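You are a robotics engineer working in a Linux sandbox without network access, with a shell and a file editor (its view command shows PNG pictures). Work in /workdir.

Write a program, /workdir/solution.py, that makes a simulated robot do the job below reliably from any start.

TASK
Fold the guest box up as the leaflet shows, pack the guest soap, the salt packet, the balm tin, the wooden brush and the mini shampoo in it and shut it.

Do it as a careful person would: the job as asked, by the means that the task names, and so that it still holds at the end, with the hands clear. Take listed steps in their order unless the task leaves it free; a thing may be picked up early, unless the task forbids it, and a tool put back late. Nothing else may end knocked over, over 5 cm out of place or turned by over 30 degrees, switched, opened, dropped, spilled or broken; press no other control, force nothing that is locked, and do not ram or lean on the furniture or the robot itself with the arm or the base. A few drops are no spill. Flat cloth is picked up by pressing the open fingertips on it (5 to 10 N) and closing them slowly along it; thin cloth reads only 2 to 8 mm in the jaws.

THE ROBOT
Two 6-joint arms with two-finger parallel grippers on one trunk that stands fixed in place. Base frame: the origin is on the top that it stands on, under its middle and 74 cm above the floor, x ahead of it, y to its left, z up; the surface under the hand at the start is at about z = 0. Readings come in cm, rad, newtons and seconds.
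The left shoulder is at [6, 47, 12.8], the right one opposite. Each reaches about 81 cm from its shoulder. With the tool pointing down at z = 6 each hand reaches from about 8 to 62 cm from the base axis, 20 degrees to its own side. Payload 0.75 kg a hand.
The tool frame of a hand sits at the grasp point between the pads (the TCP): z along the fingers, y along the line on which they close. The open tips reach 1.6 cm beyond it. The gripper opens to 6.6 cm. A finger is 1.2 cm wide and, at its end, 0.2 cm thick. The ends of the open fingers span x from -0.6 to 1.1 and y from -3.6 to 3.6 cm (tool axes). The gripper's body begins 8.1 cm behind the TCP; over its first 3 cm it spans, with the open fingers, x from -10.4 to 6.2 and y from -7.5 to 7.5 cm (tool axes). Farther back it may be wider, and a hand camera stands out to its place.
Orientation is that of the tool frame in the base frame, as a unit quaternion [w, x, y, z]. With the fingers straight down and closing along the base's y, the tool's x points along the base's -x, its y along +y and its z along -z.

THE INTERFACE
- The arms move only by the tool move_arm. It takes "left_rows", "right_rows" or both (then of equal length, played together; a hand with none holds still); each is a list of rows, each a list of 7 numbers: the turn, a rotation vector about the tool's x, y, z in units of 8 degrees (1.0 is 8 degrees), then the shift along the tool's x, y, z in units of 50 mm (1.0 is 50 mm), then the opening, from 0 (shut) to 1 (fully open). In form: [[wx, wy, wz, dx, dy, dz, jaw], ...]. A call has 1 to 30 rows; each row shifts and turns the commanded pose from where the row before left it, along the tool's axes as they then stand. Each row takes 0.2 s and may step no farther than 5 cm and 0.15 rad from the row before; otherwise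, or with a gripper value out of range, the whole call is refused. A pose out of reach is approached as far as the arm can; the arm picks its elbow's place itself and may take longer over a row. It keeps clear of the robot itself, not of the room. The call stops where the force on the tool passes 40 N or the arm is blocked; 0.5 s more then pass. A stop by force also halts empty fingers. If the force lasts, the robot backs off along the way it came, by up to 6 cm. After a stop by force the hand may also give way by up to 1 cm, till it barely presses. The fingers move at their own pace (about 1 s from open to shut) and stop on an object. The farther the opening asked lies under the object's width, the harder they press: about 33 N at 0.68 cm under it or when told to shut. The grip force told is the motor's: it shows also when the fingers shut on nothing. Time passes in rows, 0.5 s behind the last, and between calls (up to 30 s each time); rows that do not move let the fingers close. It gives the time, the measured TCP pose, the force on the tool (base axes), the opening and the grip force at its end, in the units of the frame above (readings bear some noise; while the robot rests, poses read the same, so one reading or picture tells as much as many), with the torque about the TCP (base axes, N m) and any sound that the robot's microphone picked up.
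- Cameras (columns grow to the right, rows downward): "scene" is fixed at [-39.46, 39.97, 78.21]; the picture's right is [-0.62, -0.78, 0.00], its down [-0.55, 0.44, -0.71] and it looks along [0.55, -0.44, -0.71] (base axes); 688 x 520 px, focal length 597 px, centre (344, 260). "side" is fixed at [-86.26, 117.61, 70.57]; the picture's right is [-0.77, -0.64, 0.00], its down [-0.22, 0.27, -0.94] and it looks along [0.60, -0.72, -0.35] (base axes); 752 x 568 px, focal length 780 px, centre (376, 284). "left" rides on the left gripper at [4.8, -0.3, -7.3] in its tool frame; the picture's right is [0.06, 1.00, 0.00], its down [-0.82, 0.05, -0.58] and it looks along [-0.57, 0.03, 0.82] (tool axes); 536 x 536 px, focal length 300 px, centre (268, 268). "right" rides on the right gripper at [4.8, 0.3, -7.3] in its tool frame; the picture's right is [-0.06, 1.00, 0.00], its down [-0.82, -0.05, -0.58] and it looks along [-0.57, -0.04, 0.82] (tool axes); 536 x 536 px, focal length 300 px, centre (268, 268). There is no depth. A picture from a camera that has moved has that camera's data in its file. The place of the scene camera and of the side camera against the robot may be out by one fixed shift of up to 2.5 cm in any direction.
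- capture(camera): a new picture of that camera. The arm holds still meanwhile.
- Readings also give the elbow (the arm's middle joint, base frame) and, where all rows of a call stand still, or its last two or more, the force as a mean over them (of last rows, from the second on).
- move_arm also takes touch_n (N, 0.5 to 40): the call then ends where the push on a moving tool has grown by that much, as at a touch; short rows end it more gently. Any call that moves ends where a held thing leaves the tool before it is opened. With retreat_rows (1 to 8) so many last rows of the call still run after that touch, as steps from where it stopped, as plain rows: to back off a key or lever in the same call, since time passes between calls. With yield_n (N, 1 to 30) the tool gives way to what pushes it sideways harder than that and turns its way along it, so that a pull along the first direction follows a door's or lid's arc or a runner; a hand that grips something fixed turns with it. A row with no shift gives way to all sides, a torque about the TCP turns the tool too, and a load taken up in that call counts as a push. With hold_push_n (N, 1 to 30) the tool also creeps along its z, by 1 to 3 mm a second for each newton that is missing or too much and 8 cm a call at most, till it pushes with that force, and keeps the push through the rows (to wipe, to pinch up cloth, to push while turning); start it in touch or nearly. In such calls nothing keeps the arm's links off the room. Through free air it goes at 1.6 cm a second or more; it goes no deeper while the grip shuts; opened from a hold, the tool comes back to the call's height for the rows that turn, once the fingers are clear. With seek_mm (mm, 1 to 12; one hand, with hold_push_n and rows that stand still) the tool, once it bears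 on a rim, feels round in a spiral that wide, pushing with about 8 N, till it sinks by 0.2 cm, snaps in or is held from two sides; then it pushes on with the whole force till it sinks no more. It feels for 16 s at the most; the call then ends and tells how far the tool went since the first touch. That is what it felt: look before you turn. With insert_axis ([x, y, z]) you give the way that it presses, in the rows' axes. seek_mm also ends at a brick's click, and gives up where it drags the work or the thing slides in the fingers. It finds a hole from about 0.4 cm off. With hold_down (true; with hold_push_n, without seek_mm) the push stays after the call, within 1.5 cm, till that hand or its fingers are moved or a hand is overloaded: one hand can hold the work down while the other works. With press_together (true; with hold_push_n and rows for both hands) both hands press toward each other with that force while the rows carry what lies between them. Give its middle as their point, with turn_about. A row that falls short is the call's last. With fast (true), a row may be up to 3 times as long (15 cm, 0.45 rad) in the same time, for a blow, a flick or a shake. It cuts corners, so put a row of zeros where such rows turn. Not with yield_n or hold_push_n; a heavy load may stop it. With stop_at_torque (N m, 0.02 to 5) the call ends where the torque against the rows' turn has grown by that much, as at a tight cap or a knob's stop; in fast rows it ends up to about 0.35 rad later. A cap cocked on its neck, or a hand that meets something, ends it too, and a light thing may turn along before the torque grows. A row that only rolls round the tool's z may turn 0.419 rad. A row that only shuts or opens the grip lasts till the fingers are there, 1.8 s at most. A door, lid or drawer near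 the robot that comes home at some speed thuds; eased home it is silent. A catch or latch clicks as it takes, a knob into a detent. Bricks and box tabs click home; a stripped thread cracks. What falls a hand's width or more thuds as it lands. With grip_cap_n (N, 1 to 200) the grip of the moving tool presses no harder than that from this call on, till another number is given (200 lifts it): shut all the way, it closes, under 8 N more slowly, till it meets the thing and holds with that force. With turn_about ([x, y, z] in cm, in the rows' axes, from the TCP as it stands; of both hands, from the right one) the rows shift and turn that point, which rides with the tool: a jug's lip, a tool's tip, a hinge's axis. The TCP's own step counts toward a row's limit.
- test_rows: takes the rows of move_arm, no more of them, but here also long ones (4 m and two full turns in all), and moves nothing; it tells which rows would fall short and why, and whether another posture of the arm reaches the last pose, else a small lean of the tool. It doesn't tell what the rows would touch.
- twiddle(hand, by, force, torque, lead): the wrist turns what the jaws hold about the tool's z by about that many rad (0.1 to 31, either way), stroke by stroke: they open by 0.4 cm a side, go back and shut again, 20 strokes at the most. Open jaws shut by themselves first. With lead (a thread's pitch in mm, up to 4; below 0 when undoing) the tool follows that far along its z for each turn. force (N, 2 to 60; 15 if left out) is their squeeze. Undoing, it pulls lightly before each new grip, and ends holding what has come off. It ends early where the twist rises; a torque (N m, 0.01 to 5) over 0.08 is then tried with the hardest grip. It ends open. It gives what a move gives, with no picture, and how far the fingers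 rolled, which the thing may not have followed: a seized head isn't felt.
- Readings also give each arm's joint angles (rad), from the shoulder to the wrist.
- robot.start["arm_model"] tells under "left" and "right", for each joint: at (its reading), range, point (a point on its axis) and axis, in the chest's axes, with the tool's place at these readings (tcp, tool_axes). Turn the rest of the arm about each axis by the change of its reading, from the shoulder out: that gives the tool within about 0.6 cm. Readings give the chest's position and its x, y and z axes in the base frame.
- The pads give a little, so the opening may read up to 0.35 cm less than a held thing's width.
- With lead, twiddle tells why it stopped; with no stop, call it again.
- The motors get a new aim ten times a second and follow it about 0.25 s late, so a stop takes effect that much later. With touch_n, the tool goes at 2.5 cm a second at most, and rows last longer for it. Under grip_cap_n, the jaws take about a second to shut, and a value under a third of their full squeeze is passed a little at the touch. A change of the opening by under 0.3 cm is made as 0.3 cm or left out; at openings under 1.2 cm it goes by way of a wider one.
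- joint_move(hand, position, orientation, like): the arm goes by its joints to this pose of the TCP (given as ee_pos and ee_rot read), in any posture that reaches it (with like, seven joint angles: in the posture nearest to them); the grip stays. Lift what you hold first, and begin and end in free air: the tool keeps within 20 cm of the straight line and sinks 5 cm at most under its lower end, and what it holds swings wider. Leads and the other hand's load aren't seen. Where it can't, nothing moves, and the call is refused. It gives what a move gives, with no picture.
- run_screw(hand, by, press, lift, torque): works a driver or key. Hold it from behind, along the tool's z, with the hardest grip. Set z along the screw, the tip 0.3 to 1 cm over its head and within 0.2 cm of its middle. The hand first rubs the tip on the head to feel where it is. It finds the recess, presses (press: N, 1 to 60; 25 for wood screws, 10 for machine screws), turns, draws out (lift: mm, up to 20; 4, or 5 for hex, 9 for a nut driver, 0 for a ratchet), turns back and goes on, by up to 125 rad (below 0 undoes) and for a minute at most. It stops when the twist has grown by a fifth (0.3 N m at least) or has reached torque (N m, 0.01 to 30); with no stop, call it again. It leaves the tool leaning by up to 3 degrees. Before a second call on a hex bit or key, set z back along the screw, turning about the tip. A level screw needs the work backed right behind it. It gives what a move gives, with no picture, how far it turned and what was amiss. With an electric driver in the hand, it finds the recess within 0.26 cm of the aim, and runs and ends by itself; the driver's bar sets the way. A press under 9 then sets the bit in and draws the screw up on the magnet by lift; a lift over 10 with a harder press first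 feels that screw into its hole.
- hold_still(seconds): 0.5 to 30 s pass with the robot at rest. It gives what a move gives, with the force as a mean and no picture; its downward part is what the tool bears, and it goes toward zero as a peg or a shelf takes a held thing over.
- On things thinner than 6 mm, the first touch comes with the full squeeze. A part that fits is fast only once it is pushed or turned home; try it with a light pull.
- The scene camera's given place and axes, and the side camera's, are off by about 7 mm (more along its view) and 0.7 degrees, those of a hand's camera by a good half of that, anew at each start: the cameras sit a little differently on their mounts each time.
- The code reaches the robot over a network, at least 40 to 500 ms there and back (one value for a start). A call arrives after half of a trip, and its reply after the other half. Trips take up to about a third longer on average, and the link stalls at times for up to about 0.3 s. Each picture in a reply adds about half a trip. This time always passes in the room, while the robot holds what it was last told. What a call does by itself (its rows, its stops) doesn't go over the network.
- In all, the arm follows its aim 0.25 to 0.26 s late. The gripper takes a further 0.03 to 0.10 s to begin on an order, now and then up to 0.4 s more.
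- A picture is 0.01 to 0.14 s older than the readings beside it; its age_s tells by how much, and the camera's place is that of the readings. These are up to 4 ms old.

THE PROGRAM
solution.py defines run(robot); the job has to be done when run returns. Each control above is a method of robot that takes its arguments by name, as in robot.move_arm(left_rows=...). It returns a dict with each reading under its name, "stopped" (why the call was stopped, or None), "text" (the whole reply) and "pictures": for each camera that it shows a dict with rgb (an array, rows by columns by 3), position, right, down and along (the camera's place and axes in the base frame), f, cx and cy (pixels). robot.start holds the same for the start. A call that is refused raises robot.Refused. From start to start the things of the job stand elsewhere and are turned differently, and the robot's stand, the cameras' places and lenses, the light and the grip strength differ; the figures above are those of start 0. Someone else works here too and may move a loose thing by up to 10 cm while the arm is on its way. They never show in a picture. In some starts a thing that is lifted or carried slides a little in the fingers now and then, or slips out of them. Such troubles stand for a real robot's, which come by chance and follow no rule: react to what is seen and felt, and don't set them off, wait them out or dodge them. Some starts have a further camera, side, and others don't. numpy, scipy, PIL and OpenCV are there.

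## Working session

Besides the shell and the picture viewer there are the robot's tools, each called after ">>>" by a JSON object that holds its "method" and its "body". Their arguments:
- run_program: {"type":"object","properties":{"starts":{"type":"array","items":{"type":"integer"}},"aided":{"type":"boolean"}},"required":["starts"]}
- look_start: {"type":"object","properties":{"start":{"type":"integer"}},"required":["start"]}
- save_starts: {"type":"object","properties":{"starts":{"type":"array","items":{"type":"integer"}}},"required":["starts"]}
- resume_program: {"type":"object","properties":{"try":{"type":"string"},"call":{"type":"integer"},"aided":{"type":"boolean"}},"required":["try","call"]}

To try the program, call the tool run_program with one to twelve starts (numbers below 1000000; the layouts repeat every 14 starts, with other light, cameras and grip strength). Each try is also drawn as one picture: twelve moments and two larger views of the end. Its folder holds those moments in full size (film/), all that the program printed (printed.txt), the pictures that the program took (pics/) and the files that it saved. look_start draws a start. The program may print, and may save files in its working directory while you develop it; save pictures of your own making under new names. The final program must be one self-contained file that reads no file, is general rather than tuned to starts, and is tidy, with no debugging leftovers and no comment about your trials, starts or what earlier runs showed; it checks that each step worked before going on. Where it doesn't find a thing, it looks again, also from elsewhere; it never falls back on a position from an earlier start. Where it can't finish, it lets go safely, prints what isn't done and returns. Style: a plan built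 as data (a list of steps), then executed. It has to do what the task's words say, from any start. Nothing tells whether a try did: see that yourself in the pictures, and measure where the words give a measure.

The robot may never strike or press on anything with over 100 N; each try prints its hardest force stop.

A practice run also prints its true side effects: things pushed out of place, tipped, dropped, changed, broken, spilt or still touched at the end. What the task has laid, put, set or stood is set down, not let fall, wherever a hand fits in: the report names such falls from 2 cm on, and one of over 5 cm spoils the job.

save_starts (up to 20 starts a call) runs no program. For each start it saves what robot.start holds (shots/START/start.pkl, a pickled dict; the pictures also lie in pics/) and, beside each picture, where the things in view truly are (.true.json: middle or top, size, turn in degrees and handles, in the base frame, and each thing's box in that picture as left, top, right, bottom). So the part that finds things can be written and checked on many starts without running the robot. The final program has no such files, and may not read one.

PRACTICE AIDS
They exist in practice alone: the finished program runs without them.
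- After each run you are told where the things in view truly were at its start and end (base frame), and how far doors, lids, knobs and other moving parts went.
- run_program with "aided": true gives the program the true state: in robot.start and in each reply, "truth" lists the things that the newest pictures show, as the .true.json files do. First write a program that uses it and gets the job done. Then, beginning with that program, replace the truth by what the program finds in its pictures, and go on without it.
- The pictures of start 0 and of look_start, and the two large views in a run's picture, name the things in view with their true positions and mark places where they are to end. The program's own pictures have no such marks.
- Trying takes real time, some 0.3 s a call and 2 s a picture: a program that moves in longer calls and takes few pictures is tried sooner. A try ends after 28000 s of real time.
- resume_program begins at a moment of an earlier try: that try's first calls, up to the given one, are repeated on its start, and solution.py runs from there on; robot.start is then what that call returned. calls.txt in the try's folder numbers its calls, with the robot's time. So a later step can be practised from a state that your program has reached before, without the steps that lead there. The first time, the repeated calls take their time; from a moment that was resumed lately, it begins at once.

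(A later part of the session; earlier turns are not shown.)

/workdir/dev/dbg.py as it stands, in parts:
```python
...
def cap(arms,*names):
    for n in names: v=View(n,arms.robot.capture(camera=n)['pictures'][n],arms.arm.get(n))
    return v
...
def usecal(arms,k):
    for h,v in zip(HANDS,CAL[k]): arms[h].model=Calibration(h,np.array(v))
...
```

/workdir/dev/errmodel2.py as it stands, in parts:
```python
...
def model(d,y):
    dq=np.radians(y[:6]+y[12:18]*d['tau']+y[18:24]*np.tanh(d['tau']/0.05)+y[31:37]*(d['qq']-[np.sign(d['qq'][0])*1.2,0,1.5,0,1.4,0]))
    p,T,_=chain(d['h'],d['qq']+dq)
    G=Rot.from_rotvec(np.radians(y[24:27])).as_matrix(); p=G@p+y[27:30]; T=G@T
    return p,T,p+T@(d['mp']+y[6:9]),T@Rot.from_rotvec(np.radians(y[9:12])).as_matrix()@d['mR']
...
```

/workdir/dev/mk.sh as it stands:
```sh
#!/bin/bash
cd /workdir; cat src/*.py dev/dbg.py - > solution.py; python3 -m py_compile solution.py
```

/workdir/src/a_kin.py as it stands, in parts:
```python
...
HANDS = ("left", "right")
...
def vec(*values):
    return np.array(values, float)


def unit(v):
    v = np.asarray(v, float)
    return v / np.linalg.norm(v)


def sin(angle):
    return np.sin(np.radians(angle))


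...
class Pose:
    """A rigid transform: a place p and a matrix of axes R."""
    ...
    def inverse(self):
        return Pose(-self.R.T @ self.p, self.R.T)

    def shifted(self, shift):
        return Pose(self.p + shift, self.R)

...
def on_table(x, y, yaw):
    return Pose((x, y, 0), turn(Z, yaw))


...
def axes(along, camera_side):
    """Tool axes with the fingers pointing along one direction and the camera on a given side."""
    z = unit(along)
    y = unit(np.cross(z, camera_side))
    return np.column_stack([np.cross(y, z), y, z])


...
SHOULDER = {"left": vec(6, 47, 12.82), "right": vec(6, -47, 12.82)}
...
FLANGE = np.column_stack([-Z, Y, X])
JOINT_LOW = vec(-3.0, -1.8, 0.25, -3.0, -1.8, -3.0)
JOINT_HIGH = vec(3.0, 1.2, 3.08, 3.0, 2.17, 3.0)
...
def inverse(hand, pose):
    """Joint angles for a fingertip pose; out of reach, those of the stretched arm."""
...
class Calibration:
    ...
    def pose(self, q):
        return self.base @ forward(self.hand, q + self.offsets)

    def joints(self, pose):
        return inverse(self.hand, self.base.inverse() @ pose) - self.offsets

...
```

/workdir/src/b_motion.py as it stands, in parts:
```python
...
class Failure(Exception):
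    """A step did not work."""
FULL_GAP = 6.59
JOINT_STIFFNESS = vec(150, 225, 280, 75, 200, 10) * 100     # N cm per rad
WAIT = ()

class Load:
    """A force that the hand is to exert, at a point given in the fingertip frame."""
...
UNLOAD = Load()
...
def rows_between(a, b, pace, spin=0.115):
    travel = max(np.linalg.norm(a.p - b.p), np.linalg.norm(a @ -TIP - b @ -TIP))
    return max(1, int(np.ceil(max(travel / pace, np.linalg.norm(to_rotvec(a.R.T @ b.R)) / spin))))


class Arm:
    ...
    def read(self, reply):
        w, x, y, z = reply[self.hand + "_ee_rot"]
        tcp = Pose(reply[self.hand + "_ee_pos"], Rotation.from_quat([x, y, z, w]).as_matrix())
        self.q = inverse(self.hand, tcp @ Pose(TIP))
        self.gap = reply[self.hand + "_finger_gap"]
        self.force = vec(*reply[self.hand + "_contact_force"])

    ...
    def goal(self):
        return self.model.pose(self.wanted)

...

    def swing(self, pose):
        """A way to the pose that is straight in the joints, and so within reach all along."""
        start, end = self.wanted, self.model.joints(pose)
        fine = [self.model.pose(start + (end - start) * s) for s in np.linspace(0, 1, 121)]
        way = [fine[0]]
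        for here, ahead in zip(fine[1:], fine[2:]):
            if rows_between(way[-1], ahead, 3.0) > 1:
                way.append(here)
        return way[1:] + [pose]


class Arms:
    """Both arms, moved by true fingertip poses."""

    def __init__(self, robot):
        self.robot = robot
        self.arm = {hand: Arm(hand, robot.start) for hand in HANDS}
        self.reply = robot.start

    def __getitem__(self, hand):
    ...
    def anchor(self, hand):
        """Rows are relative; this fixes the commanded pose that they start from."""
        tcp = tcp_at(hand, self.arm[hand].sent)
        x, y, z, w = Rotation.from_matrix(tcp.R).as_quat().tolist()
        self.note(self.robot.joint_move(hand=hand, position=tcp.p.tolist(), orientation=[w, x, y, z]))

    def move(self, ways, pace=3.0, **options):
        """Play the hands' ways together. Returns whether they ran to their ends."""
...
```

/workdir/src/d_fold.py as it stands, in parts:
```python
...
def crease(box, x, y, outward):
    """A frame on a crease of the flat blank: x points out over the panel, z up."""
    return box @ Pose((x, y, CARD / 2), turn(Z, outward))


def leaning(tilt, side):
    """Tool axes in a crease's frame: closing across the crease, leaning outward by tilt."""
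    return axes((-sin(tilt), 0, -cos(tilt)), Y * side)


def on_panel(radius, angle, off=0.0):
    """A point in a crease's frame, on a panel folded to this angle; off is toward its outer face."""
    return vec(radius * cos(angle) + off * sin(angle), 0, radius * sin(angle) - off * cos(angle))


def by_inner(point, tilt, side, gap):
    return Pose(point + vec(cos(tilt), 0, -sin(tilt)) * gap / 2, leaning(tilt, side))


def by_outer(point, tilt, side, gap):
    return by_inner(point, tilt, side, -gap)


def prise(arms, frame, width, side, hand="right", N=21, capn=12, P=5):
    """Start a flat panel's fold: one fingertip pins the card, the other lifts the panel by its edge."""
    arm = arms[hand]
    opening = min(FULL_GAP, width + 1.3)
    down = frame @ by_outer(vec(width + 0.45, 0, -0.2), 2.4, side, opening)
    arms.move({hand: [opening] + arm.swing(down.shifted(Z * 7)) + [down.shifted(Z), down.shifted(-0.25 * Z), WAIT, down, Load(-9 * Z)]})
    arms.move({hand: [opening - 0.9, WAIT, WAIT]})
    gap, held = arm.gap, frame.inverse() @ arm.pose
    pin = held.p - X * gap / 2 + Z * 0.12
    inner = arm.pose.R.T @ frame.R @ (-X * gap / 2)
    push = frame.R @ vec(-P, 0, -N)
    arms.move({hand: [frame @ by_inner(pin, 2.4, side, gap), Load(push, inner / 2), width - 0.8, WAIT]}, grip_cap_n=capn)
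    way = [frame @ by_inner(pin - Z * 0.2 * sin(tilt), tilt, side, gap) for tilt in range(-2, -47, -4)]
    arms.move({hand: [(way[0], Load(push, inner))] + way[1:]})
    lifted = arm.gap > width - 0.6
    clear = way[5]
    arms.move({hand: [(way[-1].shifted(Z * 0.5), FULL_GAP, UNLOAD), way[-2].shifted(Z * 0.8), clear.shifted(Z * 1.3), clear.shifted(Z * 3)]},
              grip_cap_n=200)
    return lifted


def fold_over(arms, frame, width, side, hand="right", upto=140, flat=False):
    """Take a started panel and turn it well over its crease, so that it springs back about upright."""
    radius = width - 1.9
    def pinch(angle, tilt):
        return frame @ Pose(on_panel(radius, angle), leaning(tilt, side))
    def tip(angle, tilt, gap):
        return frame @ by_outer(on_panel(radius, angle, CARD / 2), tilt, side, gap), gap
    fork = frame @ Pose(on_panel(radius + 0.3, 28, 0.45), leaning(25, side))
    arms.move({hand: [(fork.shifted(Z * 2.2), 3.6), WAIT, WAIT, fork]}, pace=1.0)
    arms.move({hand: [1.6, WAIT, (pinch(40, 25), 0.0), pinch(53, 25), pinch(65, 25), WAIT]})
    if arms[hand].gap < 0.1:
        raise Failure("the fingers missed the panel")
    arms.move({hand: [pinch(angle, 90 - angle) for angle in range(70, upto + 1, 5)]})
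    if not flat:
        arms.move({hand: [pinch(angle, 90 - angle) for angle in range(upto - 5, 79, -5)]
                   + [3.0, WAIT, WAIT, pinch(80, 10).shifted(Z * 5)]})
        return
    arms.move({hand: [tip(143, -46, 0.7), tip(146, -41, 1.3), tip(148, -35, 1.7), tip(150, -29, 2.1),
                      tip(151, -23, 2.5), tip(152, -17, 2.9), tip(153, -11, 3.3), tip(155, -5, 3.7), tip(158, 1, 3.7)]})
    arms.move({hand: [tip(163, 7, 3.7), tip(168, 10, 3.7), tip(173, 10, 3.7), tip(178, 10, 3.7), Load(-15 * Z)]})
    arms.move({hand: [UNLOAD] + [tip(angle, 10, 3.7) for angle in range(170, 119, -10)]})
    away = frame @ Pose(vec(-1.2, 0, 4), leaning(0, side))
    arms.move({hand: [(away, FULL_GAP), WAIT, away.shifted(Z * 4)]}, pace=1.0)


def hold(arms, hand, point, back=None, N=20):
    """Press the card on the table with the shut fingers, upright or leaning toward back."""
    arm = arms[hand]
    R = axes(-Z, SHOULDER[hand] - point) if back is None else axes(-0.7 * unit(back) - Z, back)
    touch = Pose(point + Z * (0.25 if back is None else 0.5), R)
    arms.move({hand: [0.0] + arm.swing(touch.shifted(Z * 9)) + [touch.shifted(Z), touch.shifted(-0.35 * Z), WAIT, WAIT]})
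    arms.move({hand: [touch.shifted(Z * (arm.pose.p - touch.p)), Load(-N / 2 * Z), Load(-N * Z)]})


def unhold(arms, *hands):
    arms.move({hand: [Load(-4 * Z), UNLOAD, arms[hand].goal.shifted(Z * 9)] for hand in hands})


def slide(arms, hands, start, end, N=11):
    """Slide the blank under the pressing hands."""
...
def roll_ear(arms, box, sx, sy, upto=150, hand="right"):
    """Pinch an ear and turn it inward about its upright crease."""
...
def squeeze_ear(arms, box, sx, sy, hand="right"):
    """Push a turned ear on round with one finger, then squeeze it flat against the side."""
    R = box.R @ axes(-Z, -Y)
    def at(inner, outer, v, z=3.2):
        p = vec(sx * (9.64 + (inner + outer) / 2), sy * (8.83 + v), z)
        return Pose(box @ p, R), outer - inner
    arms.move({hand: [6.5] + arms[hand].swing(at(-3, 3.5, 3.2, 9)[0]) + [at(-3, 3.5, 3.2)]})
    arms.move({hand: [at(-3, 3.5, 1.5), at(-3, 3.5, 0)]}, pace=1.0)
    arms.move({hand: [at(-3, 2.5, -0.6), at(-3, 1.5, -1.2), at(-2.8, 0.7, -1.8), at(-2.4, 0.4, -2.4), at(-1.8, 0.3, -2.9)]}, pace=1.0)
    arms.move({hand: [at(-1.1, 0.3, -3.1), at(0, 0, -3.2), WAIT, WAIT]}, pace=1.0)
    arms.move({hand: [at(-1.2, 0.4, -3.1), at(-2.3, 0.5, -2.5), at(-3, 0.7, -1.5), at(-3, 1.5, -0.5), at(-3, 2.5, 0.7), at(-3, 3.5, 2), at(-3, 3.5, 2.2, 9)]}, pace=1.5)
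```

>>> {"method": "resume_program", "body": {"try": "034_start0", "call": 59, "aided": true}}

```text
start 0: the program ran to its end; ended at 201 s after 8 calls; force stops 0; side effects: guest box is still touched; guest box flap is still touched; picture: runs/036_start0/film.png
truly, at the start (base frame, cm): guest box middle [6.9, -17.6, 0.2], turned -6.0 degrees; guest soap middle [36.8, -44.6, 1.1], turned 117.0 degrees; guest box inside top [6.9, -17.5, 0.3], turned -6.0 degrees; salt packet middle [38.5, 27.4, 1.1], turned -124.0 degrees; balm tin middle [25.6, -33.0, 1.0], turned 54.0 degrees; wooden brush middle [4.0, 30.7, 1.1], turned 99.0 degrees; mini shampoo middle [23.2, 28.4, 1.1], turned -113.0 degrees; guest box leaflet middle [38.9, -0.6, 13.3], turned -77.0 degrees; guest box right lid wing middle [20.5, 4.6, 0.2], turned to 0.0 degrees (shut 90.0, open 0.0); guest box right side middle [19.2, -18.9, 0.2], turned to 0.0 degrees (shut 90.0, open 0.0); guest box right front ear middle [18.0, -30.6, 0.2], turned to -0.0 degrees (shut 90.0, open 0.0); guest box right back ear middle [20.3, -7.2, 0.2], turned to 0.0 degrees (shut 90.0, open 0.0); guest box lid flap middle [10.3, 16.2, 0.2], turned to 0.0 degrees (shut 90.0, open 0.0); guest box lid middle [9.2, 5.4, 0.2], turned to 0.0 degrees (shut 90.0, open 0.0); pocket tissue pack middle [54.0, 37.0, 5.3], turned -98.0 degrees; guest box front wall middle [5.7, -29.4, 0.2], turned to -0.0 degrees (shut 90.0, open 0.0)
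truly, at the end (base frame, cm): guest box middle [4.4, -21.1, 0.2], turned 2.0 degrees; guest soap middle [36.8, -44.6, 1.1], turned 117.0 degrees; guest box inside top [4.4, -20.9, 0.3], turned 2.0 degrees; salt packet middle [38.5, 27.4, 1.1], turned -124.0 degrees; balm tin middle [25.6, -33.0, 1.0], turned 54.0 degrees; wooden brush middle [4.0, 30.7, 1.1], turned 99.0 degrees; mini shampoo middle [23.2, 28.4, 1.1], turned -113.0 degrees; guest box lid flap middle [3.2, 12.8, 0.2], turned to -0.0 degrees (shut 90.0, open 0.0); guest box left side middle [-6.1, -21.5, 2.7], turned to 70.3 degrees (shut 90.0, open 0.0); guest box right side middle [15.0, -20.7, 2.7], turned to 69.6 degrees (shut 90.0, open 0.0); guest box back wall middle [4.0, -9.3, 0.2], turned to 0.0 degrees (shut 90.0, open 0.0); guest box front wall middle [4.9, -32.9, 0.2], turned to 0.0 degrees (shut 90.0, open 0.0); guest box lid middle [3.6, 2.0, 0.2], turned to -0.0 degrees (shut 90.0, open 0.0); guest box right lid wing middle [14.9, 2.8, 0.2], turned to 0.1 degrees (shut 90.0, open 0.0); guest box wall top middle [5.0, -35.9, 0.2], turned to 0.0 degrees (shut 90.0, open 0.0); guest box left back ear middle [-6.6, -9.7, 2.6], turned to -1.0 degrees (shut 90.0, open 0.0)
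truly, parts that move: guest box right lid wing turns from 90 (shut) to 0 (open) degrees: 0 at the start, 0 to 0.1 on the way, 0.1 at the end; guest box right side turns from 90 (shut) to 0 (open) degrees: 0 at the start, 0 to 69.7 on the way, 69.6 at the end; guest box right front ear turns from 90 (shut) to 0 (open) degrees: -0 at the start, -0 to -0 on the way, -0 at the end; guest box right back ear turns from 90 (shut) to 0 (open) degrees: 0 at the start, -1 to 0 on the way, -1 at the end; guest box lid flap turns from 90 (shut) to 0 (open) degrees: 0 at the start, -0.1 to 0 on the way, -0 at the end; guest box lid turns from 90 (shut) to 0 (open) degrees: 0 at the start, 0 to 0 on the way, -0 at the end; guest box front wall turns from 90 (shut) to 0 (open) degrees: -0 at the start, -0 to -0 on the way, 0 at the end; guest box left side turns from 90 (shut) to 0 (open) degrees: 70.7 at the start, 70.3 to 70.7 on the way, 70.3 at the end
```

```bash
cd /workdir && cut -c1-200 runs/036_start0/log.txt
```

```text
#3 cap scene | 6.5 -22.1 -5 LBE=-1 LFE=-1 LS=71 RBE=-1 RS=70
#4 193s l at 13.3 11.2 0.6 err 0.1 -0.3 0.4 F -1 -5 11 gap 0.0 26 | 6.5 -22.2 -5 LBE=-1 LFE=-1 LS=71
#5 194s l at 13.3 11.5 0.5 err 0.0 0.0 -0.1 F 1 -6 10 gap 0.0 26 | 6.5 -22.1 -5 LBE=-1 LFE=-1 LS=71
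#6 197s r at 6.4 -22.0 0.2 err -0.1 0.1 0.3 F 0 -4 21 gap 0.0 26 | 6.5 -22.1 -5 LBE=-1 LS=71 RS=70
#7 198s r at 6.5 -22.0 0.2 err 0.0 0.1 -0.0 F 1 2 13 gap 0.0 26 | 6.5 -22.1 -5 LS=71 RBE=-1 RS=70
   !! ["left hand out of reach, approached as far as the arm can: row 7 (row 7: the arm can't take that pose from this posture; short by 0.8 cm and 0.035 rad)"]
#8 201s l at 7.6 12.7 0.9 err 0.0 0.0 0.0 F 3 -2 5 gap 0.0 25 | 4.4 -21.1 2 LBE=-1 LS=70 RS=70
#8 201s r at 4.2 -21.2 0.2 err 0.0 0.0 0.0 F 2 -2 8 gap 0.0 26 
FAIL stopped
```

```bash
cd /workdir && sed -i 's/JOINT_LOW = vec(-3.0, -1.8, 0.25, -3.0, -1.8, -3.0)/JOINT_LOW = vec(-3.0, -1.8, 0.25, -3.0, 0.2, -3.0)/' src/a_kin.py && python3 - <<'EOF'
s=open('/workdir/src/d_fold.py').read()
s=s.replace('''def hold(arms, hand, point, back=None, N=20):''','''def hold(arms, hand, point, R=None, N=20):''')
s=s.replace('''    R = axes(-Z, SHOULDER[hand] - point) if back is None else axes(-0.7 * unit(back) - Z, back)
    touch = Pose(point + Z * (0.25 if back is None else 0.5), R)
''','''    R = axes(-Z, SHOULDER[hand] - point) if R is None else R
    touch = Pose(point + Z * (0.23 + 0.5 * abs(R[2, 0]) + 0.2 * abs(R[2, 1])), R)
''')
open('/workdir/src/d_fold.py','w').write(s)
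EOF
dev/mk.sh <<'EOF'
def experiment(arms,spy):
    usecal(arms,0)
    for h in HANDS: arms.anchor(h)
    cap(arms,'scene')
    B=on_table(*spy.pose())
    hold(arms,'left',B@vec(4,34,0),axes(-Z,Y-X),11)
    hold(arms,'right',B@vec(0,0,0),None,11)
    slide(arms,HANDS,spy.pose(),vec(3.5,-20.5,7))
    unhold(arms,'right')
    arms.move({'left':[Load(-20*Z)]})
    cap(arms,'scene')
    for sx,sy in ((-1,-1),(1,-1),(1,1),(-1,1)):
        arms.dbgframe=B=on_table(*spy.pose())
        roll_ear(arms,B,sx,sy,150 if sy<0 else 168)
        cap(arms,'scene')
EOF
```

```text
(no output)
```

>>> {"method": "resume_program", "body": {"try": "034_start0", "call": 59, "aided": true}}

```text
start 0: the program ran to its end; ended at 264 s after 30 calls; force stops 0; side effects: guest box flap is still touched; picture: runs/037_start0/film.png
truly, at the start (base frame, cm): guest box middle [6.9, -17.6, 0.2], turned -6.0 degrees; guest soap middle [36.8, -44.6, 1.1], turned 117.0 degrees; guest box inside top [6.9, -17.5, 0.3], turned -6.0 degrees; salt packet middle [38.5, 27.4, 1.1], turned -124.0 degrees; balm tin middle [25.6, -33.0, 1.0], turned 54.0 degrees; wooden brush middle [4.0, 30.7, 1.1], turned 99.0 degrees; mini shampoo middle [23.2, 28.4, 1.1], turned -113.0 degrees; guest box leaflet middle [38.9, -0.6, 13.3], turned -77.0 degrees; guest box right lid wing middle [20.5, 4.6, 0.2], turned to 0.0 degrees (shut 90.0, open 0.0); guest box right side middle [19.2, -18.9, 0.2], turned to 0.0 degrees (shut 90.0, open 0.0); guest box right front ear middle [18.0, -30.6, 0.2], turned to -0.0 degrees (shut 90.0, open 0.0); guest box right back ear middle [20.3, -7.2, 0.2], turned to 0.0 degrees (shut 90.0, open 0.0); guest box lid flap middle [10.3, 16.2, 0.2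], turned to 0.0 degrees (shut 90.0, open 0.0); guest box lid middle [9.2, 5.4, 0.2], turned to 0.0 degrees (shut 90.0, open 0.0); pocket tissue pack middle [54.0, 37.0, 5.3], turned -98.0 degrees; guest box front wall middle [5.7, -29.4, 0.2], turned to -0.0 degrees (shut 90.0, open 0.0)
truly, at the end (base frame, cm): guest box middle [4.1, -20.6, 0.2], turned 5.0 degrees; guest soap middle [36.8, -44.6, 1.1], turned 117.0 degrees; guest box inside top [4.1, -20.5, 0.3], turned 5.0 degrees; salt packet middle [38.5, 27.4, 1.1], turned -124.0 degrees; balm tin middle [25.6, -33.0, 1.0], turned 54.0 degrees; wooden brush middle [4.0, 30.7, 1.1], turned 99.0 degrees; mini shampoo middle [23.2, 28.4, 1.1], turned -113.0 degrees; guest box lid flap middle [1.0, 13.2, 0.1], turned to -0.1 degrees (shut 90.0, open 0.0); guest box back wall middle [3.0, -8.9, 0.2], turned to 0.0 degrees (shut 90.0, open 0.0); guest box right back ear middle [11.0, -10.7, 3.6], turned to 81.5 degrees (shut 90.0, open 0.0); guest box lid middle [2.0, 2.4, 0.2], turned to -0.0 degrees (shut 90.0, open 0.0); guest box left back ear middle [-7.5, -9.9, 2.6], turned to -1.0 degrees (shut 90.0, open 0.0); guest box right lid wing middle [13.2, 3.8, 0.2], turned to 0.1 degrees (shut 90.0, open 0.0); guest box left side middle [-6.4, -21.6, 2.7], turned to 70.7 degrees (shut 90.0, open 0.0); guest box right side middle [14.6, -19.7, 2.7], turned to 70.8 degrees (shut 90.0, open 0.0); guest box left lid wing middle [-9.3, 1.7, 0.2], turned to 0.1 degrees (shut 90.0, open 0.0)
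truly, parts that move: guest box right lid wing turns from 90 (shut) to 0 (open) degrees: 0 at the start, 0 to 0.1 on the way, 0.1 at the end; guest box right side turns from 90 (shut) to 0 (open) degrees: 0 at the start, 0 to 90.4 on the way, 70.8 at the end; guest box right front ear turns from 90 (shut) to 0 (open) degrees: -0 at the start, -1 to 150.2 on the way, 77.1 at the end; guest box right back ear turns from 90 (shut) to 0 (open) degrees: 0 at the start, -1 to 158 on the way, 81.5 at the end; guest box lid flap turns from 90 (shut) to 0 (open) degrees: 0 at the start, -0.1 to 0.4 on the way, -0.1 at the end; guest box lid turns from 90 (shut) to 0 (open) degrees: 0 at the start, 0 to 0 on the way, -0 at the end; guest box front wall turns from 90 (shut) to 0 (open) degrees: -0 at the start, -0 to 0.6 on the way, 0.6 at the end; guest box left side turns from 90 (shut) to 0 (open) degrees: 70.7 at the start, 70 to 90.2 on the way, 70.7 at the end
```

```bash
cd /workdir && cut -c1-200 runs/037_start0/log.txt
```

```text
#3 cap scene | 6.5 -22.1 -5 LBE=-1 LFE=-1 LS=71 RBE=-1 RS=70
#4 193s l at 13.2 11.3 0.2 err -0.0 -0.2 0.3 F -0 4 20 gap 0.0 26 | 6.5 -22.1 -5 LBE=-1 LFE=-1 LS=71
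#5 194s l at 13.2 11.3 0.2 err -0.1 -0.1 0.0 F -0 -2 10 gap 0.0 26 | 6.5 -22.1 -5 LBE=-1 LFE=-1 LS=71
#6 197s r at 6.4 -22.0 0.2 err -0.1 0.1 0.3 F 1 -3 21 gap 0.0 26 | 6.5 -22.1 -5 LS=71 RBE=-1 RS=70
#7 198s r at 6.5 -22.1 0.2 err 0.0 0.0 0.0 F 1 0 8 gap 0.0 26 | 6.5 -22.1 -5 LS=71 RBE=-1 RS=70
#8 201s l at 3.9 13.8 0.2 err 0.6 0.1 0.0 F 5 0 11 gap 0.0 26 | 3.6 -20.6 4 LBE=-1 LS=70 RS=70
#8 201s r at 3.4 -20.7 0.2 err -0.1 -0.2 -0.0 F 0 -2 12 gap 0.0 26 
#9 203s r at 3.4 -20.4 9.1 err -0.1 0.1 -0.1 F -1 -0 -3 gap 0.0 26 | 3.6 -20.6 4 LBE=-1 LS=70 RBE=-1 RS=70
#10 204s l at 3.9 13.8 0.2 err 0.6 0.1 0.0 F 5 -2 17 gap 0.0 26 | 3.6 -20.6 4 LBE=-1 LS=70 RBE=-1 RS=70
#11 cap scene | 3.6 -20.6 4 LBE=-1 LS=70 RBE=-1 RS=70
#12 208s r at -11.0 -12.7 3.6 err 0.0 -0.0 0.1 F -0 -0 1 gap 4.01 0 | 3.6 -20.6 4 LFE=-1 LS=70
#13 210s r at -9.6 -12.7 3.5 err 0.0 0.0 0.0 F -2 3 0 gap 0.17 34 | 3.3 -20.6 4 LFE=8 LS=89
#14 213s r at -5.8 -8.7 3.5 err -0.1 0.1 0.0 F 0 -4 0 gap 0.17 33 | 3.5 -20.6 4 LFE=90 LS=90 RFE=-1
#15 216s r at -7.8 -5.3 3.6 err -0.0 0.2 0.1 F 1 -1 0 gap 0.17 33 | 3.6 -20.6 4 LBE=-1 LFE=149 LS=90
#16 220s r at -5.9 -9.6 9.6 err -0.1 0.1 0.1 F -0 0 -2 gap 1.98 0 | 3.6 -20.6 4 LFE=76 LS=71
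#17 cap scene | 3.6 -20.6 4 LFE=76 LS=71
#18 226s r at 11.0 -12.6 3.7 err -0.0 0.1 0.2 F 0 0 2 gap 3.97 0 | 3.6 -20.6 4 RFE=-1 RS=70
#19 228s r at 9.5 -12.7 3.5 err -0.1 -0.0 0.0 F 1 4 0 gap 0.17 33 | 3.9 -20.7 5 LFE=76 RFE=9 RS=89
#20 231s r at 5.8 -8.7 3.5 err 0.0 0.1 -0.0 F -1 -5 4 gap 0.17 33 | 3.7 -20.6 5 LFE=76 RFE=91 RS=90
#21 234s r at 7.8 -5.3 3.5 err 0.1 0.2 0.0 F 1 -3 2 gap 0.17 33 | 3.8 -20.6 5 LFE=76 RFE=150 RS=90
#22 238s r at 5.8 -9.7 9.5 err -0.0 -0.1 0.0 F -0 -0 -2 gap 1.98 0 | 3.7 -20.6 5 LFE=76 RFE=77 RS=71
#23 cap scene | 3.7 -20.6 5 LFE=76 RFE=77 RS=71
#24 244s r at 11.1 12.7 3.6 err 0.0 -0.0 0.1 F 1 0 2 gap 3.97 0 | 3.7 -20.6 5 LBE=-1 RBE=-1 RFE=77 RS=71
#25 246s r at 9.5 12.8 3.5 err -0.2 0.1 -0.0 F -1 2 0 gap 0.19 33 | 4.1 -20.6 5 LBE=-1 RBE=6 RFE=77 RS=88
#26 249s r at 5.9 8.9 3.4 err 0.1 0.1 -0.1 F 2 4 -0 gap 0.17 33 | 4.1 -20.6 5 LBE=-1 RBE=89 RFE=77 RS=90
#27 253s r at 8.7 5.3 3.5 err -0.1 0.2 0.0 F -2 5 -0 gap 0.29 33 | 4.3 -20.6 5 LS=71 RBE=158 RFE=77 RS=88
#28 258s r at 5.8 9.8 9.4 err -0.1 0.1 -0.1 F -1 0 -1 gap 1.98 0 | 4.1 -20.6 5 LBE=-1 RBE=82 RFE=77 RS=71
#29 cap scene | 4.1 -20.6 5 LBE=-1 RBE=82 RFE=77 RS=71
   !! ["right hand out of reach, approached as far as the arm can: row 25 (row 25: the arm would meet the robot's body; short by 0.2 cm and 0.087 rad)"]
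#30 264s r at -0.2 11.2 9.5 err 0.0 0.0 0.0 F 1 -1 0 gap 3.97 0 | 4.1 -20.6 5 LBE=-1 LS=71 RBE=82 RS=71
FAIL stopped
```

```bash
cd /workdir && python3 - <<'EOF'
s=open('/workdir/src/b_motion.py').read()
i=s.index('    def swing('); j=s.index('class Arms:')
s=s[:i]+'''    def swing(self, pose):
        """A way to the pose that is straight in the joints. Large rolls are made where the hand has room."""
        stops = [self.wanted, self.model.joints(pose)]
        if abs(stops[1][5] - stops[0][5]) > 1.2:
            hub = self.model.joints(Pose(HUB[self.hand], axes(-Z, X)))[:5]
            stops[1:1] = [np.r_[hub, q[5]] for q in stops]
        fine = [self.model.pose(q) for a, b in zip(stops, stops[1:]) for q in np.linspace(a, b, 150)]
        way = [fine[0]]
        for here, ahead in zip(fine[1:], fine[2:]):
            if rows_between(way[-1], ahead, 3.0) > 1:
                way.append(here)
        return way[1:] + [pose]


'''+s[j:]
s=s.replace('WAIT = ()','HUB = {"left": vec(15, 20, 13), "right": vec(15, -20, 13)}\nWAIT = ()')
open('/workdir/src/b_motion.py','w').write(s)
s=open('/workdir/dev/dbg.py').read()
s+='''
def begin(arms,k=0,held=None):
    """after a resume: calibration, anchors; a holding hand is lifted and set down again"""
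    usecal(arms,k)
    for h in HANDS:
        A=arms[h]
        if A.pose.p[2]<1:
            A.wanted=A.sent=A.model.joints(A.pose.shifted(Z*3)); arms.anchor(h)
            if held: hold(arms,h,A.goal.p*[1,1,0],A.goal.R,held)
        else: arms.anchor(h)
    cap(arms,'scene')
def box(arms):
    arms.dbgframe=B=on_table(*arms.robot.pose()); return B
'''
open('/workdir/dev/dbg.py','w').write(s)
EOF
tail -5 runs/037_start0/calls.txt
dev/mk.sh <<'EOF'
def experiment(arms,spy):
    begin(arms,0,20)
    roll_ear(arms,box(arms),-1,1,150)
    for sx in (-1,1):
        squeeze_ear(arms,box(arms),sx,1)
        cap(arms,'scene')
EOF
```

```text
85 249.3 s move_arm
86 252.6 s move_arm
87 257.5 s move_arm
88 257.7 s capture
89 264.3 s move_arm
```

>>> {"method": "resume_program", "body": {"try": "037_start0", "call": 88, "aided": true}}

```text
start 0: the program ran to its end; ended at 301 s after 14 calls; force stops 0; side effects: guest box flap is still touched; picture: runs/038_start0/film.png
truly, at the start (base frame, cm): guest box middle [6.9, -17.6, 0.2], turned -6.0 degrees; guest soap middle [36.8, -44.6, 1.1], turned 117.0 degrees; guest box inside top [6.9, -17.5, 0.3], turned -6.0 degrees; salt packet middle [38.5, 27.4, 1.1], turned -124.0 degrees; balm tin middle [25.6, -33.0, 1.0], turned 54.0 degrees; wooden brush middle [4.0, 30.7, 1.1], turned 99.0 degrees; mini shampoo middle [23.2, 28.4, 1.1], turned -113.0 degrees; guest box leaflet middle [38.9, -0.6, 13.3], turned -77.0 degrees; guest box right lid wing middle [20.5, 4.6, 0.2], turned to 0.0 degrees (shut 90.0, open 0.0); guest box right side middle [19.2, -18.9, 0.2], turned to 0.0 degrees (shut 90.0, open 0.0); guest box right front ear middle [18.0, -30.6, 0.2], turned to -0.0 degrees (shut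 90.0, open 0.0); guest box right back ear middle [20.3, -7.2, 0.2], turned to 0.0 degrees (shut 90.0, open 0.0); guest box lid flap middle [10.3, 16.2, 0.2], turned to 0.0 degrees (shut 90.0, open 0.0); guest box lid middle [9.2, 5.4, 0.2], turned to 0.0 degrees (shut 90.0, open 0.0); pocket tissue pack middle [54.0, 37.0, 5.3], turned -98.0 degrees; guest box front wall middle [5.7, -29.4, 0.2], turned to -0.0 degrees (shut 90.0, open 0.0)
truly, at the end (base frame, cm): guest box middle [4.1, -20.4, 0.2], turned 5.0 degrees; guest soap middle [36.8, -44.6, 1.1], turned 117.0 degrees; guest box inside top [4.1, -20.2, 0.3], turned 5.0 degrees; salt packet middle [38.5, 27.4, 1.1], turned -124.0 degrees; balm tin middle [25.6, -33.0, 1.0], turned 54.0 degrees; wooden brush middle [4.0, 30.7, 1.1], turned 99.0 degrees; mini shampoo middle [23.2, 28.4, 1.1], turned -113.0 degrees; guest box lid flap middle [1.0, 13.4, 0.1], turned to 0.0 degrees (shut 90.0, open 0.0); guest box left back ear middle [-4.5, -11.7, 3.6], turned to 76.8 degrees (shut 90.0, open 0.0); guest box lid middle [2.0, 2.6, 0.2], turned to -0.1 degrees (shut 90.0, open 0.0); guest box back wall middle [3.0, -8.6, 0.2], turned to -0.1 degrees (shut 90.0, open 0.0); guest box right lid wing middle [13.2, 4.0, 0.2], turned to 0.1 degrees (shut 90.0, open 0.0); guest box right back ear middle [11.0, -10.5, 3.6], turned to 81.5 degrees (shut 90.0, open 0.0); guest box left side middle [-6.4, -21.4, 2.7], turned to 71.1 degrees (shut 90.0, open 0.0); guest box left lid wing middle [-9.3, 1.9, 0.2], turned to 0.1 degrees (shut 90.0, open 0.0); guest box right side middle [14.6, -19.4, 2.7], turned to 70.8 degrees (shut 90.0, open 0.0)
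truly, parts that move: guest box right lid wing turns from 90 (shut) to 0 (open) degrees: 0 at the start, 0 to 0.1 on the way, 0.1 at the end; guest box right side turns from 90 (shut) to 0 (open) degrees: 0 at the start, 0 to 90.4 on the way, 70.8 at the end; guest box right front ear turns from 90 (shut) to 0 (open) degrees: -0 at the start, -1 to 150.2 on the way, 77 at the end; guest box right back ear turns from 90 (shut) to 0 (open) degrees: 0 at the start, -1 to 158 on the way, 81.5 at the end; guest box lid flap turns from 90 (shut) to 0 (open) degrees: 0 at the start, -0.1 to 0.4 on the way, 0 at the end; guest box lid turns from 90 (shut) to 0 (open) degrees: 0 at the start, -0.1 to 0 on the way, -0.1 at the end; guest box front wall turns from 90 (shut) to 0 (open) degrees: -0 at the start, -0 to 0.6 on the way, 0.5 at the end; guest box left side turns from 90 (shut) to 0 (open) degrees: 70.7 at the start, 70 to 90.2 on the way, 71.1 at the end
```

```bash
cd /workdir && cut -c1-200 runs/038_start0/log.txt
```

```text
#2 261s l at 3.7 13.7 0.2 err 0.0 -0.1 0.3 F 1 3 19 gap 0.0 26 | 4.1 -20.5 5 LBE=-1 RBE=82 RFE=77 RS=71
#3 263s l at 3.7 13.9 0.2 err 0.0 0.1 0.0 F -1 -2 20 gap 0.0 26 | 4.1 -20.4 5 LBE=-1 RBE=82 RFE=77 RS=71
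#5 cap scene | 4.1 -20.4 5 LBE=-1 RBE=82 RFE=77 RS=71
#8 280s r at -11.1 12.6 3.5 err -0.1 -0.1 0.0 F -0 1 2 gap 3.97 0 | 4.1 -20.4 5 LBE=-1 LFE=76 LS=71 RBE=82
#9 282s r at -9.5 12.7 3.5 err 0.1 0.0 -0.0 F 1 5 0 gap 0.19 33 | 3.8 -20.4 5 LBE=7 LFE=76 LS=89 RBE=82
#10 285s r at -6.0 8.9 3.5 err -0.2 0.0 0.0 F -2 6 -1 gap 0.17 33 | 4.0 -20.4 5 LBE=90 LFE=76 LS=90 RBE=82
#11 288s r at -7.8 5.5 3.5 err -0.1 0.0 0.0 F -2 6 -0 gap 0.17 33 | 4.1 -20.4 5 BW=-1 LBE=150 LFE=76 LS=90 RBE=82
#12 292s r at -5.9 9.4 9.4 err -0.0 -0.2 -0.1 F 1 -1 -1 gap 1.98 0 | 4.1 -20.4 5 LBE=77 LFE=76 LS=71 RBE=82
   !! ["right hand out of reach, approached as far as the arm can: row 1 (row 1: the arm would meet the robot's body; short by 3.0 cm and 0.07 rad)"]
#14 301s r at -2.8 10.1 10.7 err 0.0 0.0 0.0 F 1 -3 -1 gap 6.52 0 | 4.1 -20.4 5 LBE=77 LS=71 RBE=82 RS=71
FAIL stopped
```

```bash
cd /workdir && sed -i 's/    R = box.R @ axes(-Z, -Y)/    R = box.R @ turn(Z, 8 * sx * sy) @ axes(-Z, Y * sy)/' src/d_fold.py
dev/mk.sh <<'EOF'
def experiment(arms,spy):
    begin(arms,0,20)
    for sx in (-1,1):
        squeeze_ear(arms,box(arms),sx,1)
        cap(arms,'scene')
EOF
```

```text
(no output)
```

>>> {"method": "resume_program", "body": {"try": "038_start0", "call": 100, "aided": true}}

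```text
start 0: the program ran to its end; ended at 333 s after 19 calls; force stops 0; side effects: guest box flap is still touched; picture: runs/039_start0/film.png
truly, at the start (base frame, cm): guest box middle [6.9, -17.6, 0.2], turned -6.0 degrees; guest soap middle [36.8, -44.6, 1.1], turned 117.0 degrees; guest box inside top [6.9, -17.5, 0.3], turned -6.0 degrees; salt packet middle [38.5, 27.4, 1.1], turned -124.0 degrees; balm tin middle [25.6, -33.0, 1.0], turned 54.0 degrees; wooden brush middle [4.0, 30.7, 1.1], turned 99.0 degrees; mini shampoo middle [23.2, 28.4, 1.1], turned -113.0 degrees; guest box leaflet middle [38.9, -0.6, 13.3], turned -77.0 degrees; guest box right lid wing middle [20.5, 4.6, 0.2], turned to 0.0 degrees (shut 90.0, open 0.0); guest box right side middle [19.2, -18.9, 0.2], turned to 0.0 degrees (shut 90.0, open 0.0); guest box right front ear middle [18.0, -30.6, 0.2], turned to -0.0 degrees (shut 90.0, open 0.0); guest box right back ear middle [20.3, -7.2, 0.2], turned to 0.0 degrees (shut 90.0, open 0.0); guest box lid flap middle [10.3, 16.2, 0.2], turned to 0.0 degrees (shut 90.0, open 0.0); guest box lid middle [9.2, 5.4, 0.2], turned to 0.0 degrees (shut 90.0, open 0.0); pocket tissue pack middle [54.0, 37.0, 5.3], turned -98.0 degrees; guest box front wall middle [5.7, -29.4, 0.2], turned to -0.0 degrees (shut 90.0, open 0.0)
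truly, at the end (base frame, cm): guest box middle [4.6, -20.2, 0.2], turned 6.0 degrees; guest soap middle [36.8, -44.6, 1.1], turned 117.0 degrees; guest box inside top [4.5, -20.0, 0.3], turned 6.0 degrees; salt packet middle [38.5, 27.4, 1.1], turned -124.0 degrees; balm tin middle [25.6, -33.0, 1.0], turned 54.0 degrees; wooden brush middle [4.0, 30.7, 1.1], turned 99.0 degrees; mini shampoo middle [23.2, 28.4, 1.1], turned -113.0 degrees; guest box lid flap middle [1.0, 13.6, 0.1], turned to -0.1 degrees (shut 90.0, open 0.0); guest box right back ear middle [11.4, -10.8, 3.6], turned to 93.3 degrees (shut 90.0, open 0.0); guest box lid middle [2.2, 2.8, 0.2], turned to -0.0 degrees (shut 90.0, open 0.0); guest box right side middle [15.0, -19.1, 2.7], turned to 70.6 degrees (shut 90.0, open 0.0); guest box right lid wing middle [13.3, 4.3, 0.2], turned to 0.1 degrees (shut 90.0, open 0.0); guest box back wall middle [3.3, -8.4, 0.2], turned to -0.0 degrees (shut 90.0, open 0.0); guest box left lid wing middle [-9.1, 2.0, 0.2], turned to 0.1 degrees (shut 90.0, open 0.0); guest box left back ear middle [-4.0, -12.3, 3.6], turned to 91.7 degrees (shut 90.0, open 0.0); guest box right front ear middle [13.3, -28.8, 3.6], turned to 76.8 degrees (shut 90.0, open 0.0)
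truly, parts that move: guest box right lid wing turns from 90 (shut) to 0 (open) degrees: 0 at the start, 0 to 0.1 on the way, 0.1 at the end; guest box right side turns from 90 (shut) to 0 (open) degrees: 0 at the start, 0 to 88.4 on the way, 70.6 at the end; guest box right front ear turns from 90 (shut) to 0 (open) degrees: -0 at the start, -0 to 77.1 on the way, 76.8 at the end; guest box right back ear turns from 90 (shut) to 0 (open) degrees: 0 at the start, 0 to 172 on the way, 93.3 at the end; guest box lid flap turns from 90 (shut) to 0 (open) degrees: 0 at the start, -0.1 to 0.4 on the way, -0.1 at the end; guest box lid turns from 90 (shut) to 0 (open) degrees: 0 at the start, -0.1 to 0 on the way, -0 at the end; guest box front wall turns from 90 (shut) to 0 (open) degrees: -0 at the start, -0 to 0.5 on the way, 0.5 at the end; guest box back wall turns from 90 (shut) to 0 (open) degrees: 0 at the start, -1 to 0 on the way, -0 at the end
```

```bash
cd /workdir && cut -c1-200 runs/039_start0/log.txt
```

```text
#2 296s l at 3.7 13.9 0.2 err 0.0 -0.0 0.3 F 1 3 16 gap 0.0 26 | 4.1 -20.2 5 LBE=77 LFE=76 LS=71 RBE=82
#3 297s l at 3.7 14.0 0.2 err -0.0 0.1 0.0 F -0 -4 14 gap 0.0 26 | 4.1 -20.2 5 LBE=77 LFE=76 LS=71 RBE=82
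#5 cap scene | 4.1 -20.2 5 LBE=77 LFE=76 LS=71 RBE=82
#6 303s r at -9.7 12.0 3.3 err 0.2 -0.0 0.1 F 1 1 2 gap 6.52 0 | 4.1 -20.2 5 LBE=82 LFE=76 LS=71 RBE=82
#7 304s r at -9.7 8.9 3.2 err 0.1 0.1 -0.0 F -1 3 -0 gap 6.5 0 | 4.1 -20.2 5 LBE=113 LFE=76 LS=70 RBE=82
#8 306s r at -8.9 6.1 3.2 err -0.1 0.1 -0.0 F -2 5 0 gap 2.07 0 | 4.7 -20.2 6 LBE=157 LFE=76 LS=83 RBE=82
#9 307s r at -9.2 6.0 3.3 err 0.5 0.4 0.1 F 4 8 1 gap 0.82 33 | 4.7 -20.2 6 tilt 1 BW=-1 LBE=172 LFE=76 LS=88 RBE=82
#10 310s r at -9.9 11.1 9.1 err 0.0 0.1 0.1 F -0 1 -3 gap 6.48 0 | 4.7 -20.2 6 LBE=92 LFE=76 LS=71 RBE=82
#11 cap scene | 4.7 -20.2 6 LBE=92 LFE=76 LS=71 RBE=82
#14 326s r at 9.8 11.9 3.2 err -0.1 -0.1 -0.0 F 0 0 1 gap 6.48 0 | 4.7 -20.2 6 LBE=92 RBE=83 RFE=77 RS=71
#15 327s r at 9.9 8.9 3.1 err 0.0 0.0 -0.1 F 0 3 -0 gap 6.48 0 | 4.7 -20.2 6 LBE=92 RBE=114 RFE=77 RS=70
#16 329s r at 8.9 6.1 3.2 err 0.0 0.1 0.0 F 1 5 -1 gap 2.13 1 | 4.5 -20.2 6 LBE=92 RBE=157 RFE=77 RS=85
#17 330s r at 9.3 5.9 3.3 err -0.4 0.2 0.1 F -4 5 0 gap 0.84 33 | 4.5 -20.2 6 LBE=92 RBE=172 RFE=77 RS=88
#18 333s r at 10.0 10.9 9.0 err 0.1 -0.1 -0.0 F -1 -0 -2 gap 6.54 0 | 4.6 -20.2 6 LBE=92 RBE=93 RFE=77 RS=71
#19 cap scene | 4.6 -20.2 6 LBE=92 RBE=93 RFE=77 RS=71
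```

```bash
cd /workdir && python3 - <<'EOF'
s=open('/workdir/src/d_fold.py').read()
i=s.index('def prise('); j=s.index('def fold_over(')
s=s[:i]+'''def prise(arms, frame, width, side, hand="right", N=23, capn=12, P=5):
    """Start a flat panel's fold: one fingertip pins the card, the other lifts the panel by its edge."""
    arm = arms[hand]
    gap = width + 0.7
    def at(reach, tilt, z=-0.2):
        return frame @ by_outer(vec(width + reach, 0, z), tilt, side, gap)
    arms.move({hand: [gap] + arm.swing(at(0.7, 7, 9)) + [at(0.7, 7, 1), at(0.7, 7, -0.3), WAIT]})
    arms.move({hand: [at(0.4, 7, -0.3), at(0.1, 7, -0.3), at(-0.2, 7, -0.3), at(-0.2, 2.4, -0.4), WAIT]})
    gap, held = arm.gap, frame.inverse() @ arm.pose
    pin = held.p - X * gap / 2 + Z * 0.12
    inner = arm.pose.R.T @ frame.R @ (-X * gap / 2)
    push = frame.R @ vec(-P, 0, -N)
    arms.move({hand: [frame @ by_inner(pin, 2.4, side, gap), Load(push, inner / 2), width - 0.8, WAIT]}, grip_cap_n=capn)
    way = [frame @ by_inner(pin - Z * 0.2 * sin(tilt), tilt, side, gap) for tilt in range(-2, -47, -4)]
    arms.move({hand: [(way[0], Load(push, inner))] + way[1:]})
    lifted = arm.gap > width - 0.6
    clear = way[5]
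    arms.move({hand: [(way[-1].shifted(Z * 0.5), FULL_GAP, UNLOAD), way[-2].shifted(Z * 0.8), clear.shifted(Z * 1.3), clear.shifted(Z * 3)]},
              grip_cap_n=200)
    return lifted


'''+s[j:]
s+='''

def raise_front(arms, box, side, hand="right"):
    """Take the started inner wall, bend the wall top over and pull the front wall upright."""
    frame = crease(box, 0, -9.15, -90)
    def pinch(front, top, tilt=None, radius=3.9, off=0.0):
        point = on_panel(5.31, front) + on_panel(radius, front + top, off)
        return frame @ Pose(point, leaning(90 - front - top if tilt is None else tilt, side))
    fork = pinch(0, 28, 25, 4.2, 0.45)
    arms.move({hand: [(fork.shifted(Z * 2.2), 3.6), WAIT, WAIT, fork]}, pace=1.0)
    arms.move({hand: [1.6, WAIT, (pinch(0, 40, 25), 0.0), pinch(0, 53, 25), pinch(0, 65), WAIT]})
    if arms[hand].gap < 0.1:
        raise Failure("the fingers missed the panel")
    arms.move({hand: [pinch(0, top) for top in range(70, 111, 5)]})
    arms.move({hand: [pinch(front, 110 - front * 2 / 3) for front in range(6, 46, 6)]})
    arms.move({hand: [pinch(front, 110 - front * 2 / 3) for front in range(48, 91, 6)]})
    arms.move({hand: [pinch(front, 52) for front in range(84, 47, -6)] + [3.0, WAIT, WAIT, pinch(48, 52, radius=7.5)]})
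'''
open('/workdir/src/d_fold.py','w').write(s)
EOF
tail -2 runs/039_start0/calls.txt
dev/mk.sh <<'EOF'
def experiment(arms,spy):
    begin(arms,0,11)
    hold(arms,'right',box(arms)@vec(0,0,0),None,11)
    slide(arms,HANDS,spy.pose(),vec(11.5,-15,16))
    unhold(arms,*HANDS)
    cap(arms,'scene')
    B=box(arms)
    F=crease(B,0,-14.46,-90)
    arms.move({'right':arms['right'].swing(F@Pose((3,0,9),leaning(0,1))),'left':[Pose((15,12,11),axes(-Z,Y)),Pose((15,-8,11),axes(-Z-0.58*Y,Y))]})
    hold(arms,'left',B@vec(0,3.5,0),axes(-Z-0.58*Y,Y),22)
    for k in range(3):
        arms.dbgframe=F=crease(box(arms),0,-14.46,-90)
        ok=prise(arms,F,5.79,1)
        cap(arms,'scene')
        if ok: break
    raise_front(arms,box(arms),1)
    cap(arms,'scene')
EOF
```

```text
118 333.0 s move_arm
119 333.2 s capture
```

>>> {"method": "resume_program", "body": {"try": "039_start0", "call": 119, "aided": true}}

```text
start 0: the program ran to its end; ended at 369 s after 15 calls; force stops 0; side effects: none; picture: runs/040_start0/film.png
truly, at the start (base frame, cm): guest box middle [6.9, -17.6, 0.2], turned -6.0 degrees; guest soap middle [36.8, -44.6, 1.1], turned 117.0 degrees; guest box inside top [6.9, -17.5, 0.3], turned -6.0 degrees; salt packet middle [38.5, 27.4, 1.1], turned -124.0 degrees; balm tin middle [25.6, -33.0, 1.0], turned 54.0 degrees; wooden brush middle [4.0, 30.7, 1.1], turned 99.0 degrees; mini shampoo middle [23.2, 28.4, 1.1], turned -113.0 degrees; guest box leaflet middle [38.9, -0.6, 13.3], turned -77.0 degrees; guest box right lid wing middle [20.5, 4.6, 0.2], turned to 0.0 degrees (shut 90.0, open 0.0); guest box right side middle [19.2, -18.9, 0.2], turned to 0.0 degrees (shut 90.0, open 0.0); guest box right front ear middle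 [18.0, -30.6, 0.2], turned to -0.0 degrees (shut 90.0, open 0.0); guest box right back ear middle [20.3, -7.2, 0.2], turned to 0.0 degrees (shut 90.0, open 0.0); guest box lid flap middle [10.3, 16.2, 0.2], turned to 0.0 degrees (shut 90.0, open 0.0); guest box lid middle [9.2, 5.4, 0.2], turned to 0.0 degrees (shut 90.0, open 0.0); pocket tissue pack middle [54.0, 37.0, 5.3], turned -98.0 degrees; guest box front wall middle [5.7, -29.4, 0.2], turned to -0.0 degrees (shut 90.0, open 0.0)
truly, at the end (base frame, cm): guest box middle [9.2, -15.7, 0.2], turned 13.0 degrees; guest soap middle [36.8, -44.6, 1.1], turned 117.0 degrees; salt packet middle [38.5, 27.4, 1.1], turned -124.0 degrees; balm tin middle [25.6, -33.0, 1.0], turned 54.0 degrees; wooden brush middle [4.0, 30.7, 1.1], turned 99.0 degrees; mini shampoo middle [23.2, 28.4, 1.1], turned -113.0 degrees; guest box back wall middle [6.7, -4.2, 0.2], turned to 0.1 degrees (shut 90.0, open 0.0); guest box right back ear middle [14.9, -5.6, 3.6], turned to 92.8 degrees (shut 90.0, open 0.0); guest box inner wall middle [13.1, -33.1, 0.2], turned to 0.0 degrees (shut 90.0, open 0.0); guest box left back ear middle [-0.2, -8.9, 3.6], turned to 91.3 degrees (shut 90.0, open 0.0); guest box wall top middle [12.5, -30.2, 0.2], turned to 0.0 degrees (shut 90.0, open 0.0); guest box right side middle [19.5, -13.4, 2.7], turned to 70.4 degrees (shut 90.0, open 0.0); guest box front wall middle [11.8, -27.3, 0.2], turned to 0.0 degrees (shut 90.0, open 0.0); guest box left side middle [-1.0, -18.0, 2.7], turned to 70.6 degrees (shut 90.0, open 0.0); guest box left front ear middle [3.6, -26.8, 3.6], turned to 75.7 degrees (shut 90.0, open 0.0); guest box right front ear middle [19.0, -23.3, 3.6], turned to 76.5 degrees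 (shut 90.0, open 0.0)
truly, parts that move: guest box right lid wing turns from 90 (shut) to 0 (open) degrees: 0 at the start, 0 to 0.1 on the way, 0.1 at the end; guest box right side turns from 90 (shut) to 0 (open) degrees: 0 at the start, 0 to 88.4 on the way, 70.4 at the end; guest box right front ear turns from 90 (shut) to 0 (open) degrees: -0 at the start, -0 to 76.8 on the way, 76.5 at the end; guest box right back ear turns from 90 (shut) to 0 (open) degrees: 0 at the start, 0 to 172 on the way, 92.8 at the end; guest box lid flap turns from 90 (shut) to 0 (open) degrees: 0 at the start, -0.1 to 0.4 on the way, -0 at the end; guest box lid turns from 90 (shut) to 0 (open) degrees: 0 at the start, -0.1 to 0 on the way, 0 at the end; guest box front wall turns from 90 (shut) to 0 (open) degrees: -0 at the start, -0 to 0.5 on the way, 0 at the end; guest box left back ear turns from 90 (shut) to 0 (open) degrees: 76.8 at the start, 76.8 to 172 on the way, 91.3 at the end
```

```bash
cd /workdir && cut -c1-200 runs/040_start0/log.txt
```

```text
#2 337s l at 3.8 14.0 0.2 err 0.1 -0.0 0.3 F -1 5 22 gap 0.0 26 | 4.6 -20.0 6 LBE=92 RBE=93 RFE=77 RS=71
#3 338s l at 3.8 14.0 0.2 err 0.1 0.0 0.0 F 0 1 6 gap 0.0 26 | 4.6 -19.9 6 LBE=92 RBE=93 RFE=77 RS=71
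#5 cap scene | 4.6 -19.9 6 LBE=92 RBE=93 RFE=77 RS=70
#7 349s r at -0.2 0.0 0.2 err -0.2 0.0 0.3 F -3 -5 23 gap 0.0 26 | 4.6 -19.9 6 LBE=92 LFE=76 LS=71 RBE=93 RS=70
#8 350s r at -0.1 -0.0 0.2 err -0.1 -0.0 0.0 F -1 3 10 gap 0.0 26 | 4.6 -19.9 6 LBE=92 LS=71 RBE=93 RFE=77 RS=70
#9 354s l at 4.0 37.7 0.2 err -0.2 -0.2 0.0 F -3 -4 12 gap 0.0 26 | 9.3 -15.7 13 LBE=91 LS=71 RBE=93 RFE=76 RS=70
#9 354s r at 7.1 3.9 0.2 err -0.3 -0.3 0.0 F -2 -4 8 gap 0.0 26 
#10 356s l at 4.0 37.9 9.0 err -0.1 -0.0 -0.2 F -1 0 -2 gap 0.0 26 | 9.3 -15.7 13 LBE=91 LFE=76 LS=71 RBE=93 RFE=76 RS=70
#10 356s r at 7.3 4.2 9.4 err -0.1 0.1 0.1 F -0 -1 -3 gap 0.0 26 
#11 cap scene | 9.3 -15.7 13 LBE=91 LFE=76 LS=71 RBE=93 RFE=76 RS=70
#12 362s r at 0.1 -17.4 9.1 err 0.1 0.0 -0.1 F 0 2 0 gap 0.0 26 | 9.3 -15.7 13 LBE=91 LFE=76 RBE=93 RFE=76 RS=70
#12 362s l at 7.3 6.4 11.0 err 0.1 0.1 -0.0 F 0 4 0 gap 0.0 26 
#13 365s l at -0.0 3.5 0.5 err -0.0 -0.0 0.3 F 1 2 7 gap 0.0 26 | 9.3 -15.8 13 LBE=91 LFE=76 LS=71 RBE=93 RFE=76 RS=70
#14 366s l at -0.1 3.6 0.4 err -0.1 0.1 -0.0 F -1 -9 21 gap 0.0 26 | 9.2 -15.7 13 LBE=91 LFE=76 LS=71 RBE=93 RFE=76 RS=70
   !! ["stopped in row 6 (right hand): the arm was blocked (arm near the robot's body); the commanded pose is now the measured one"]
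#15 369s r at 3.4 -0.1 7.4 err 0.0 0.0 0.0 F -0 0 -2 gap 6.52 0 | 9.2 -15.7 13 LBE=91 LFE=76 LS=71 RBE=93 RFE=76 RS=70
FAIL stopped
```

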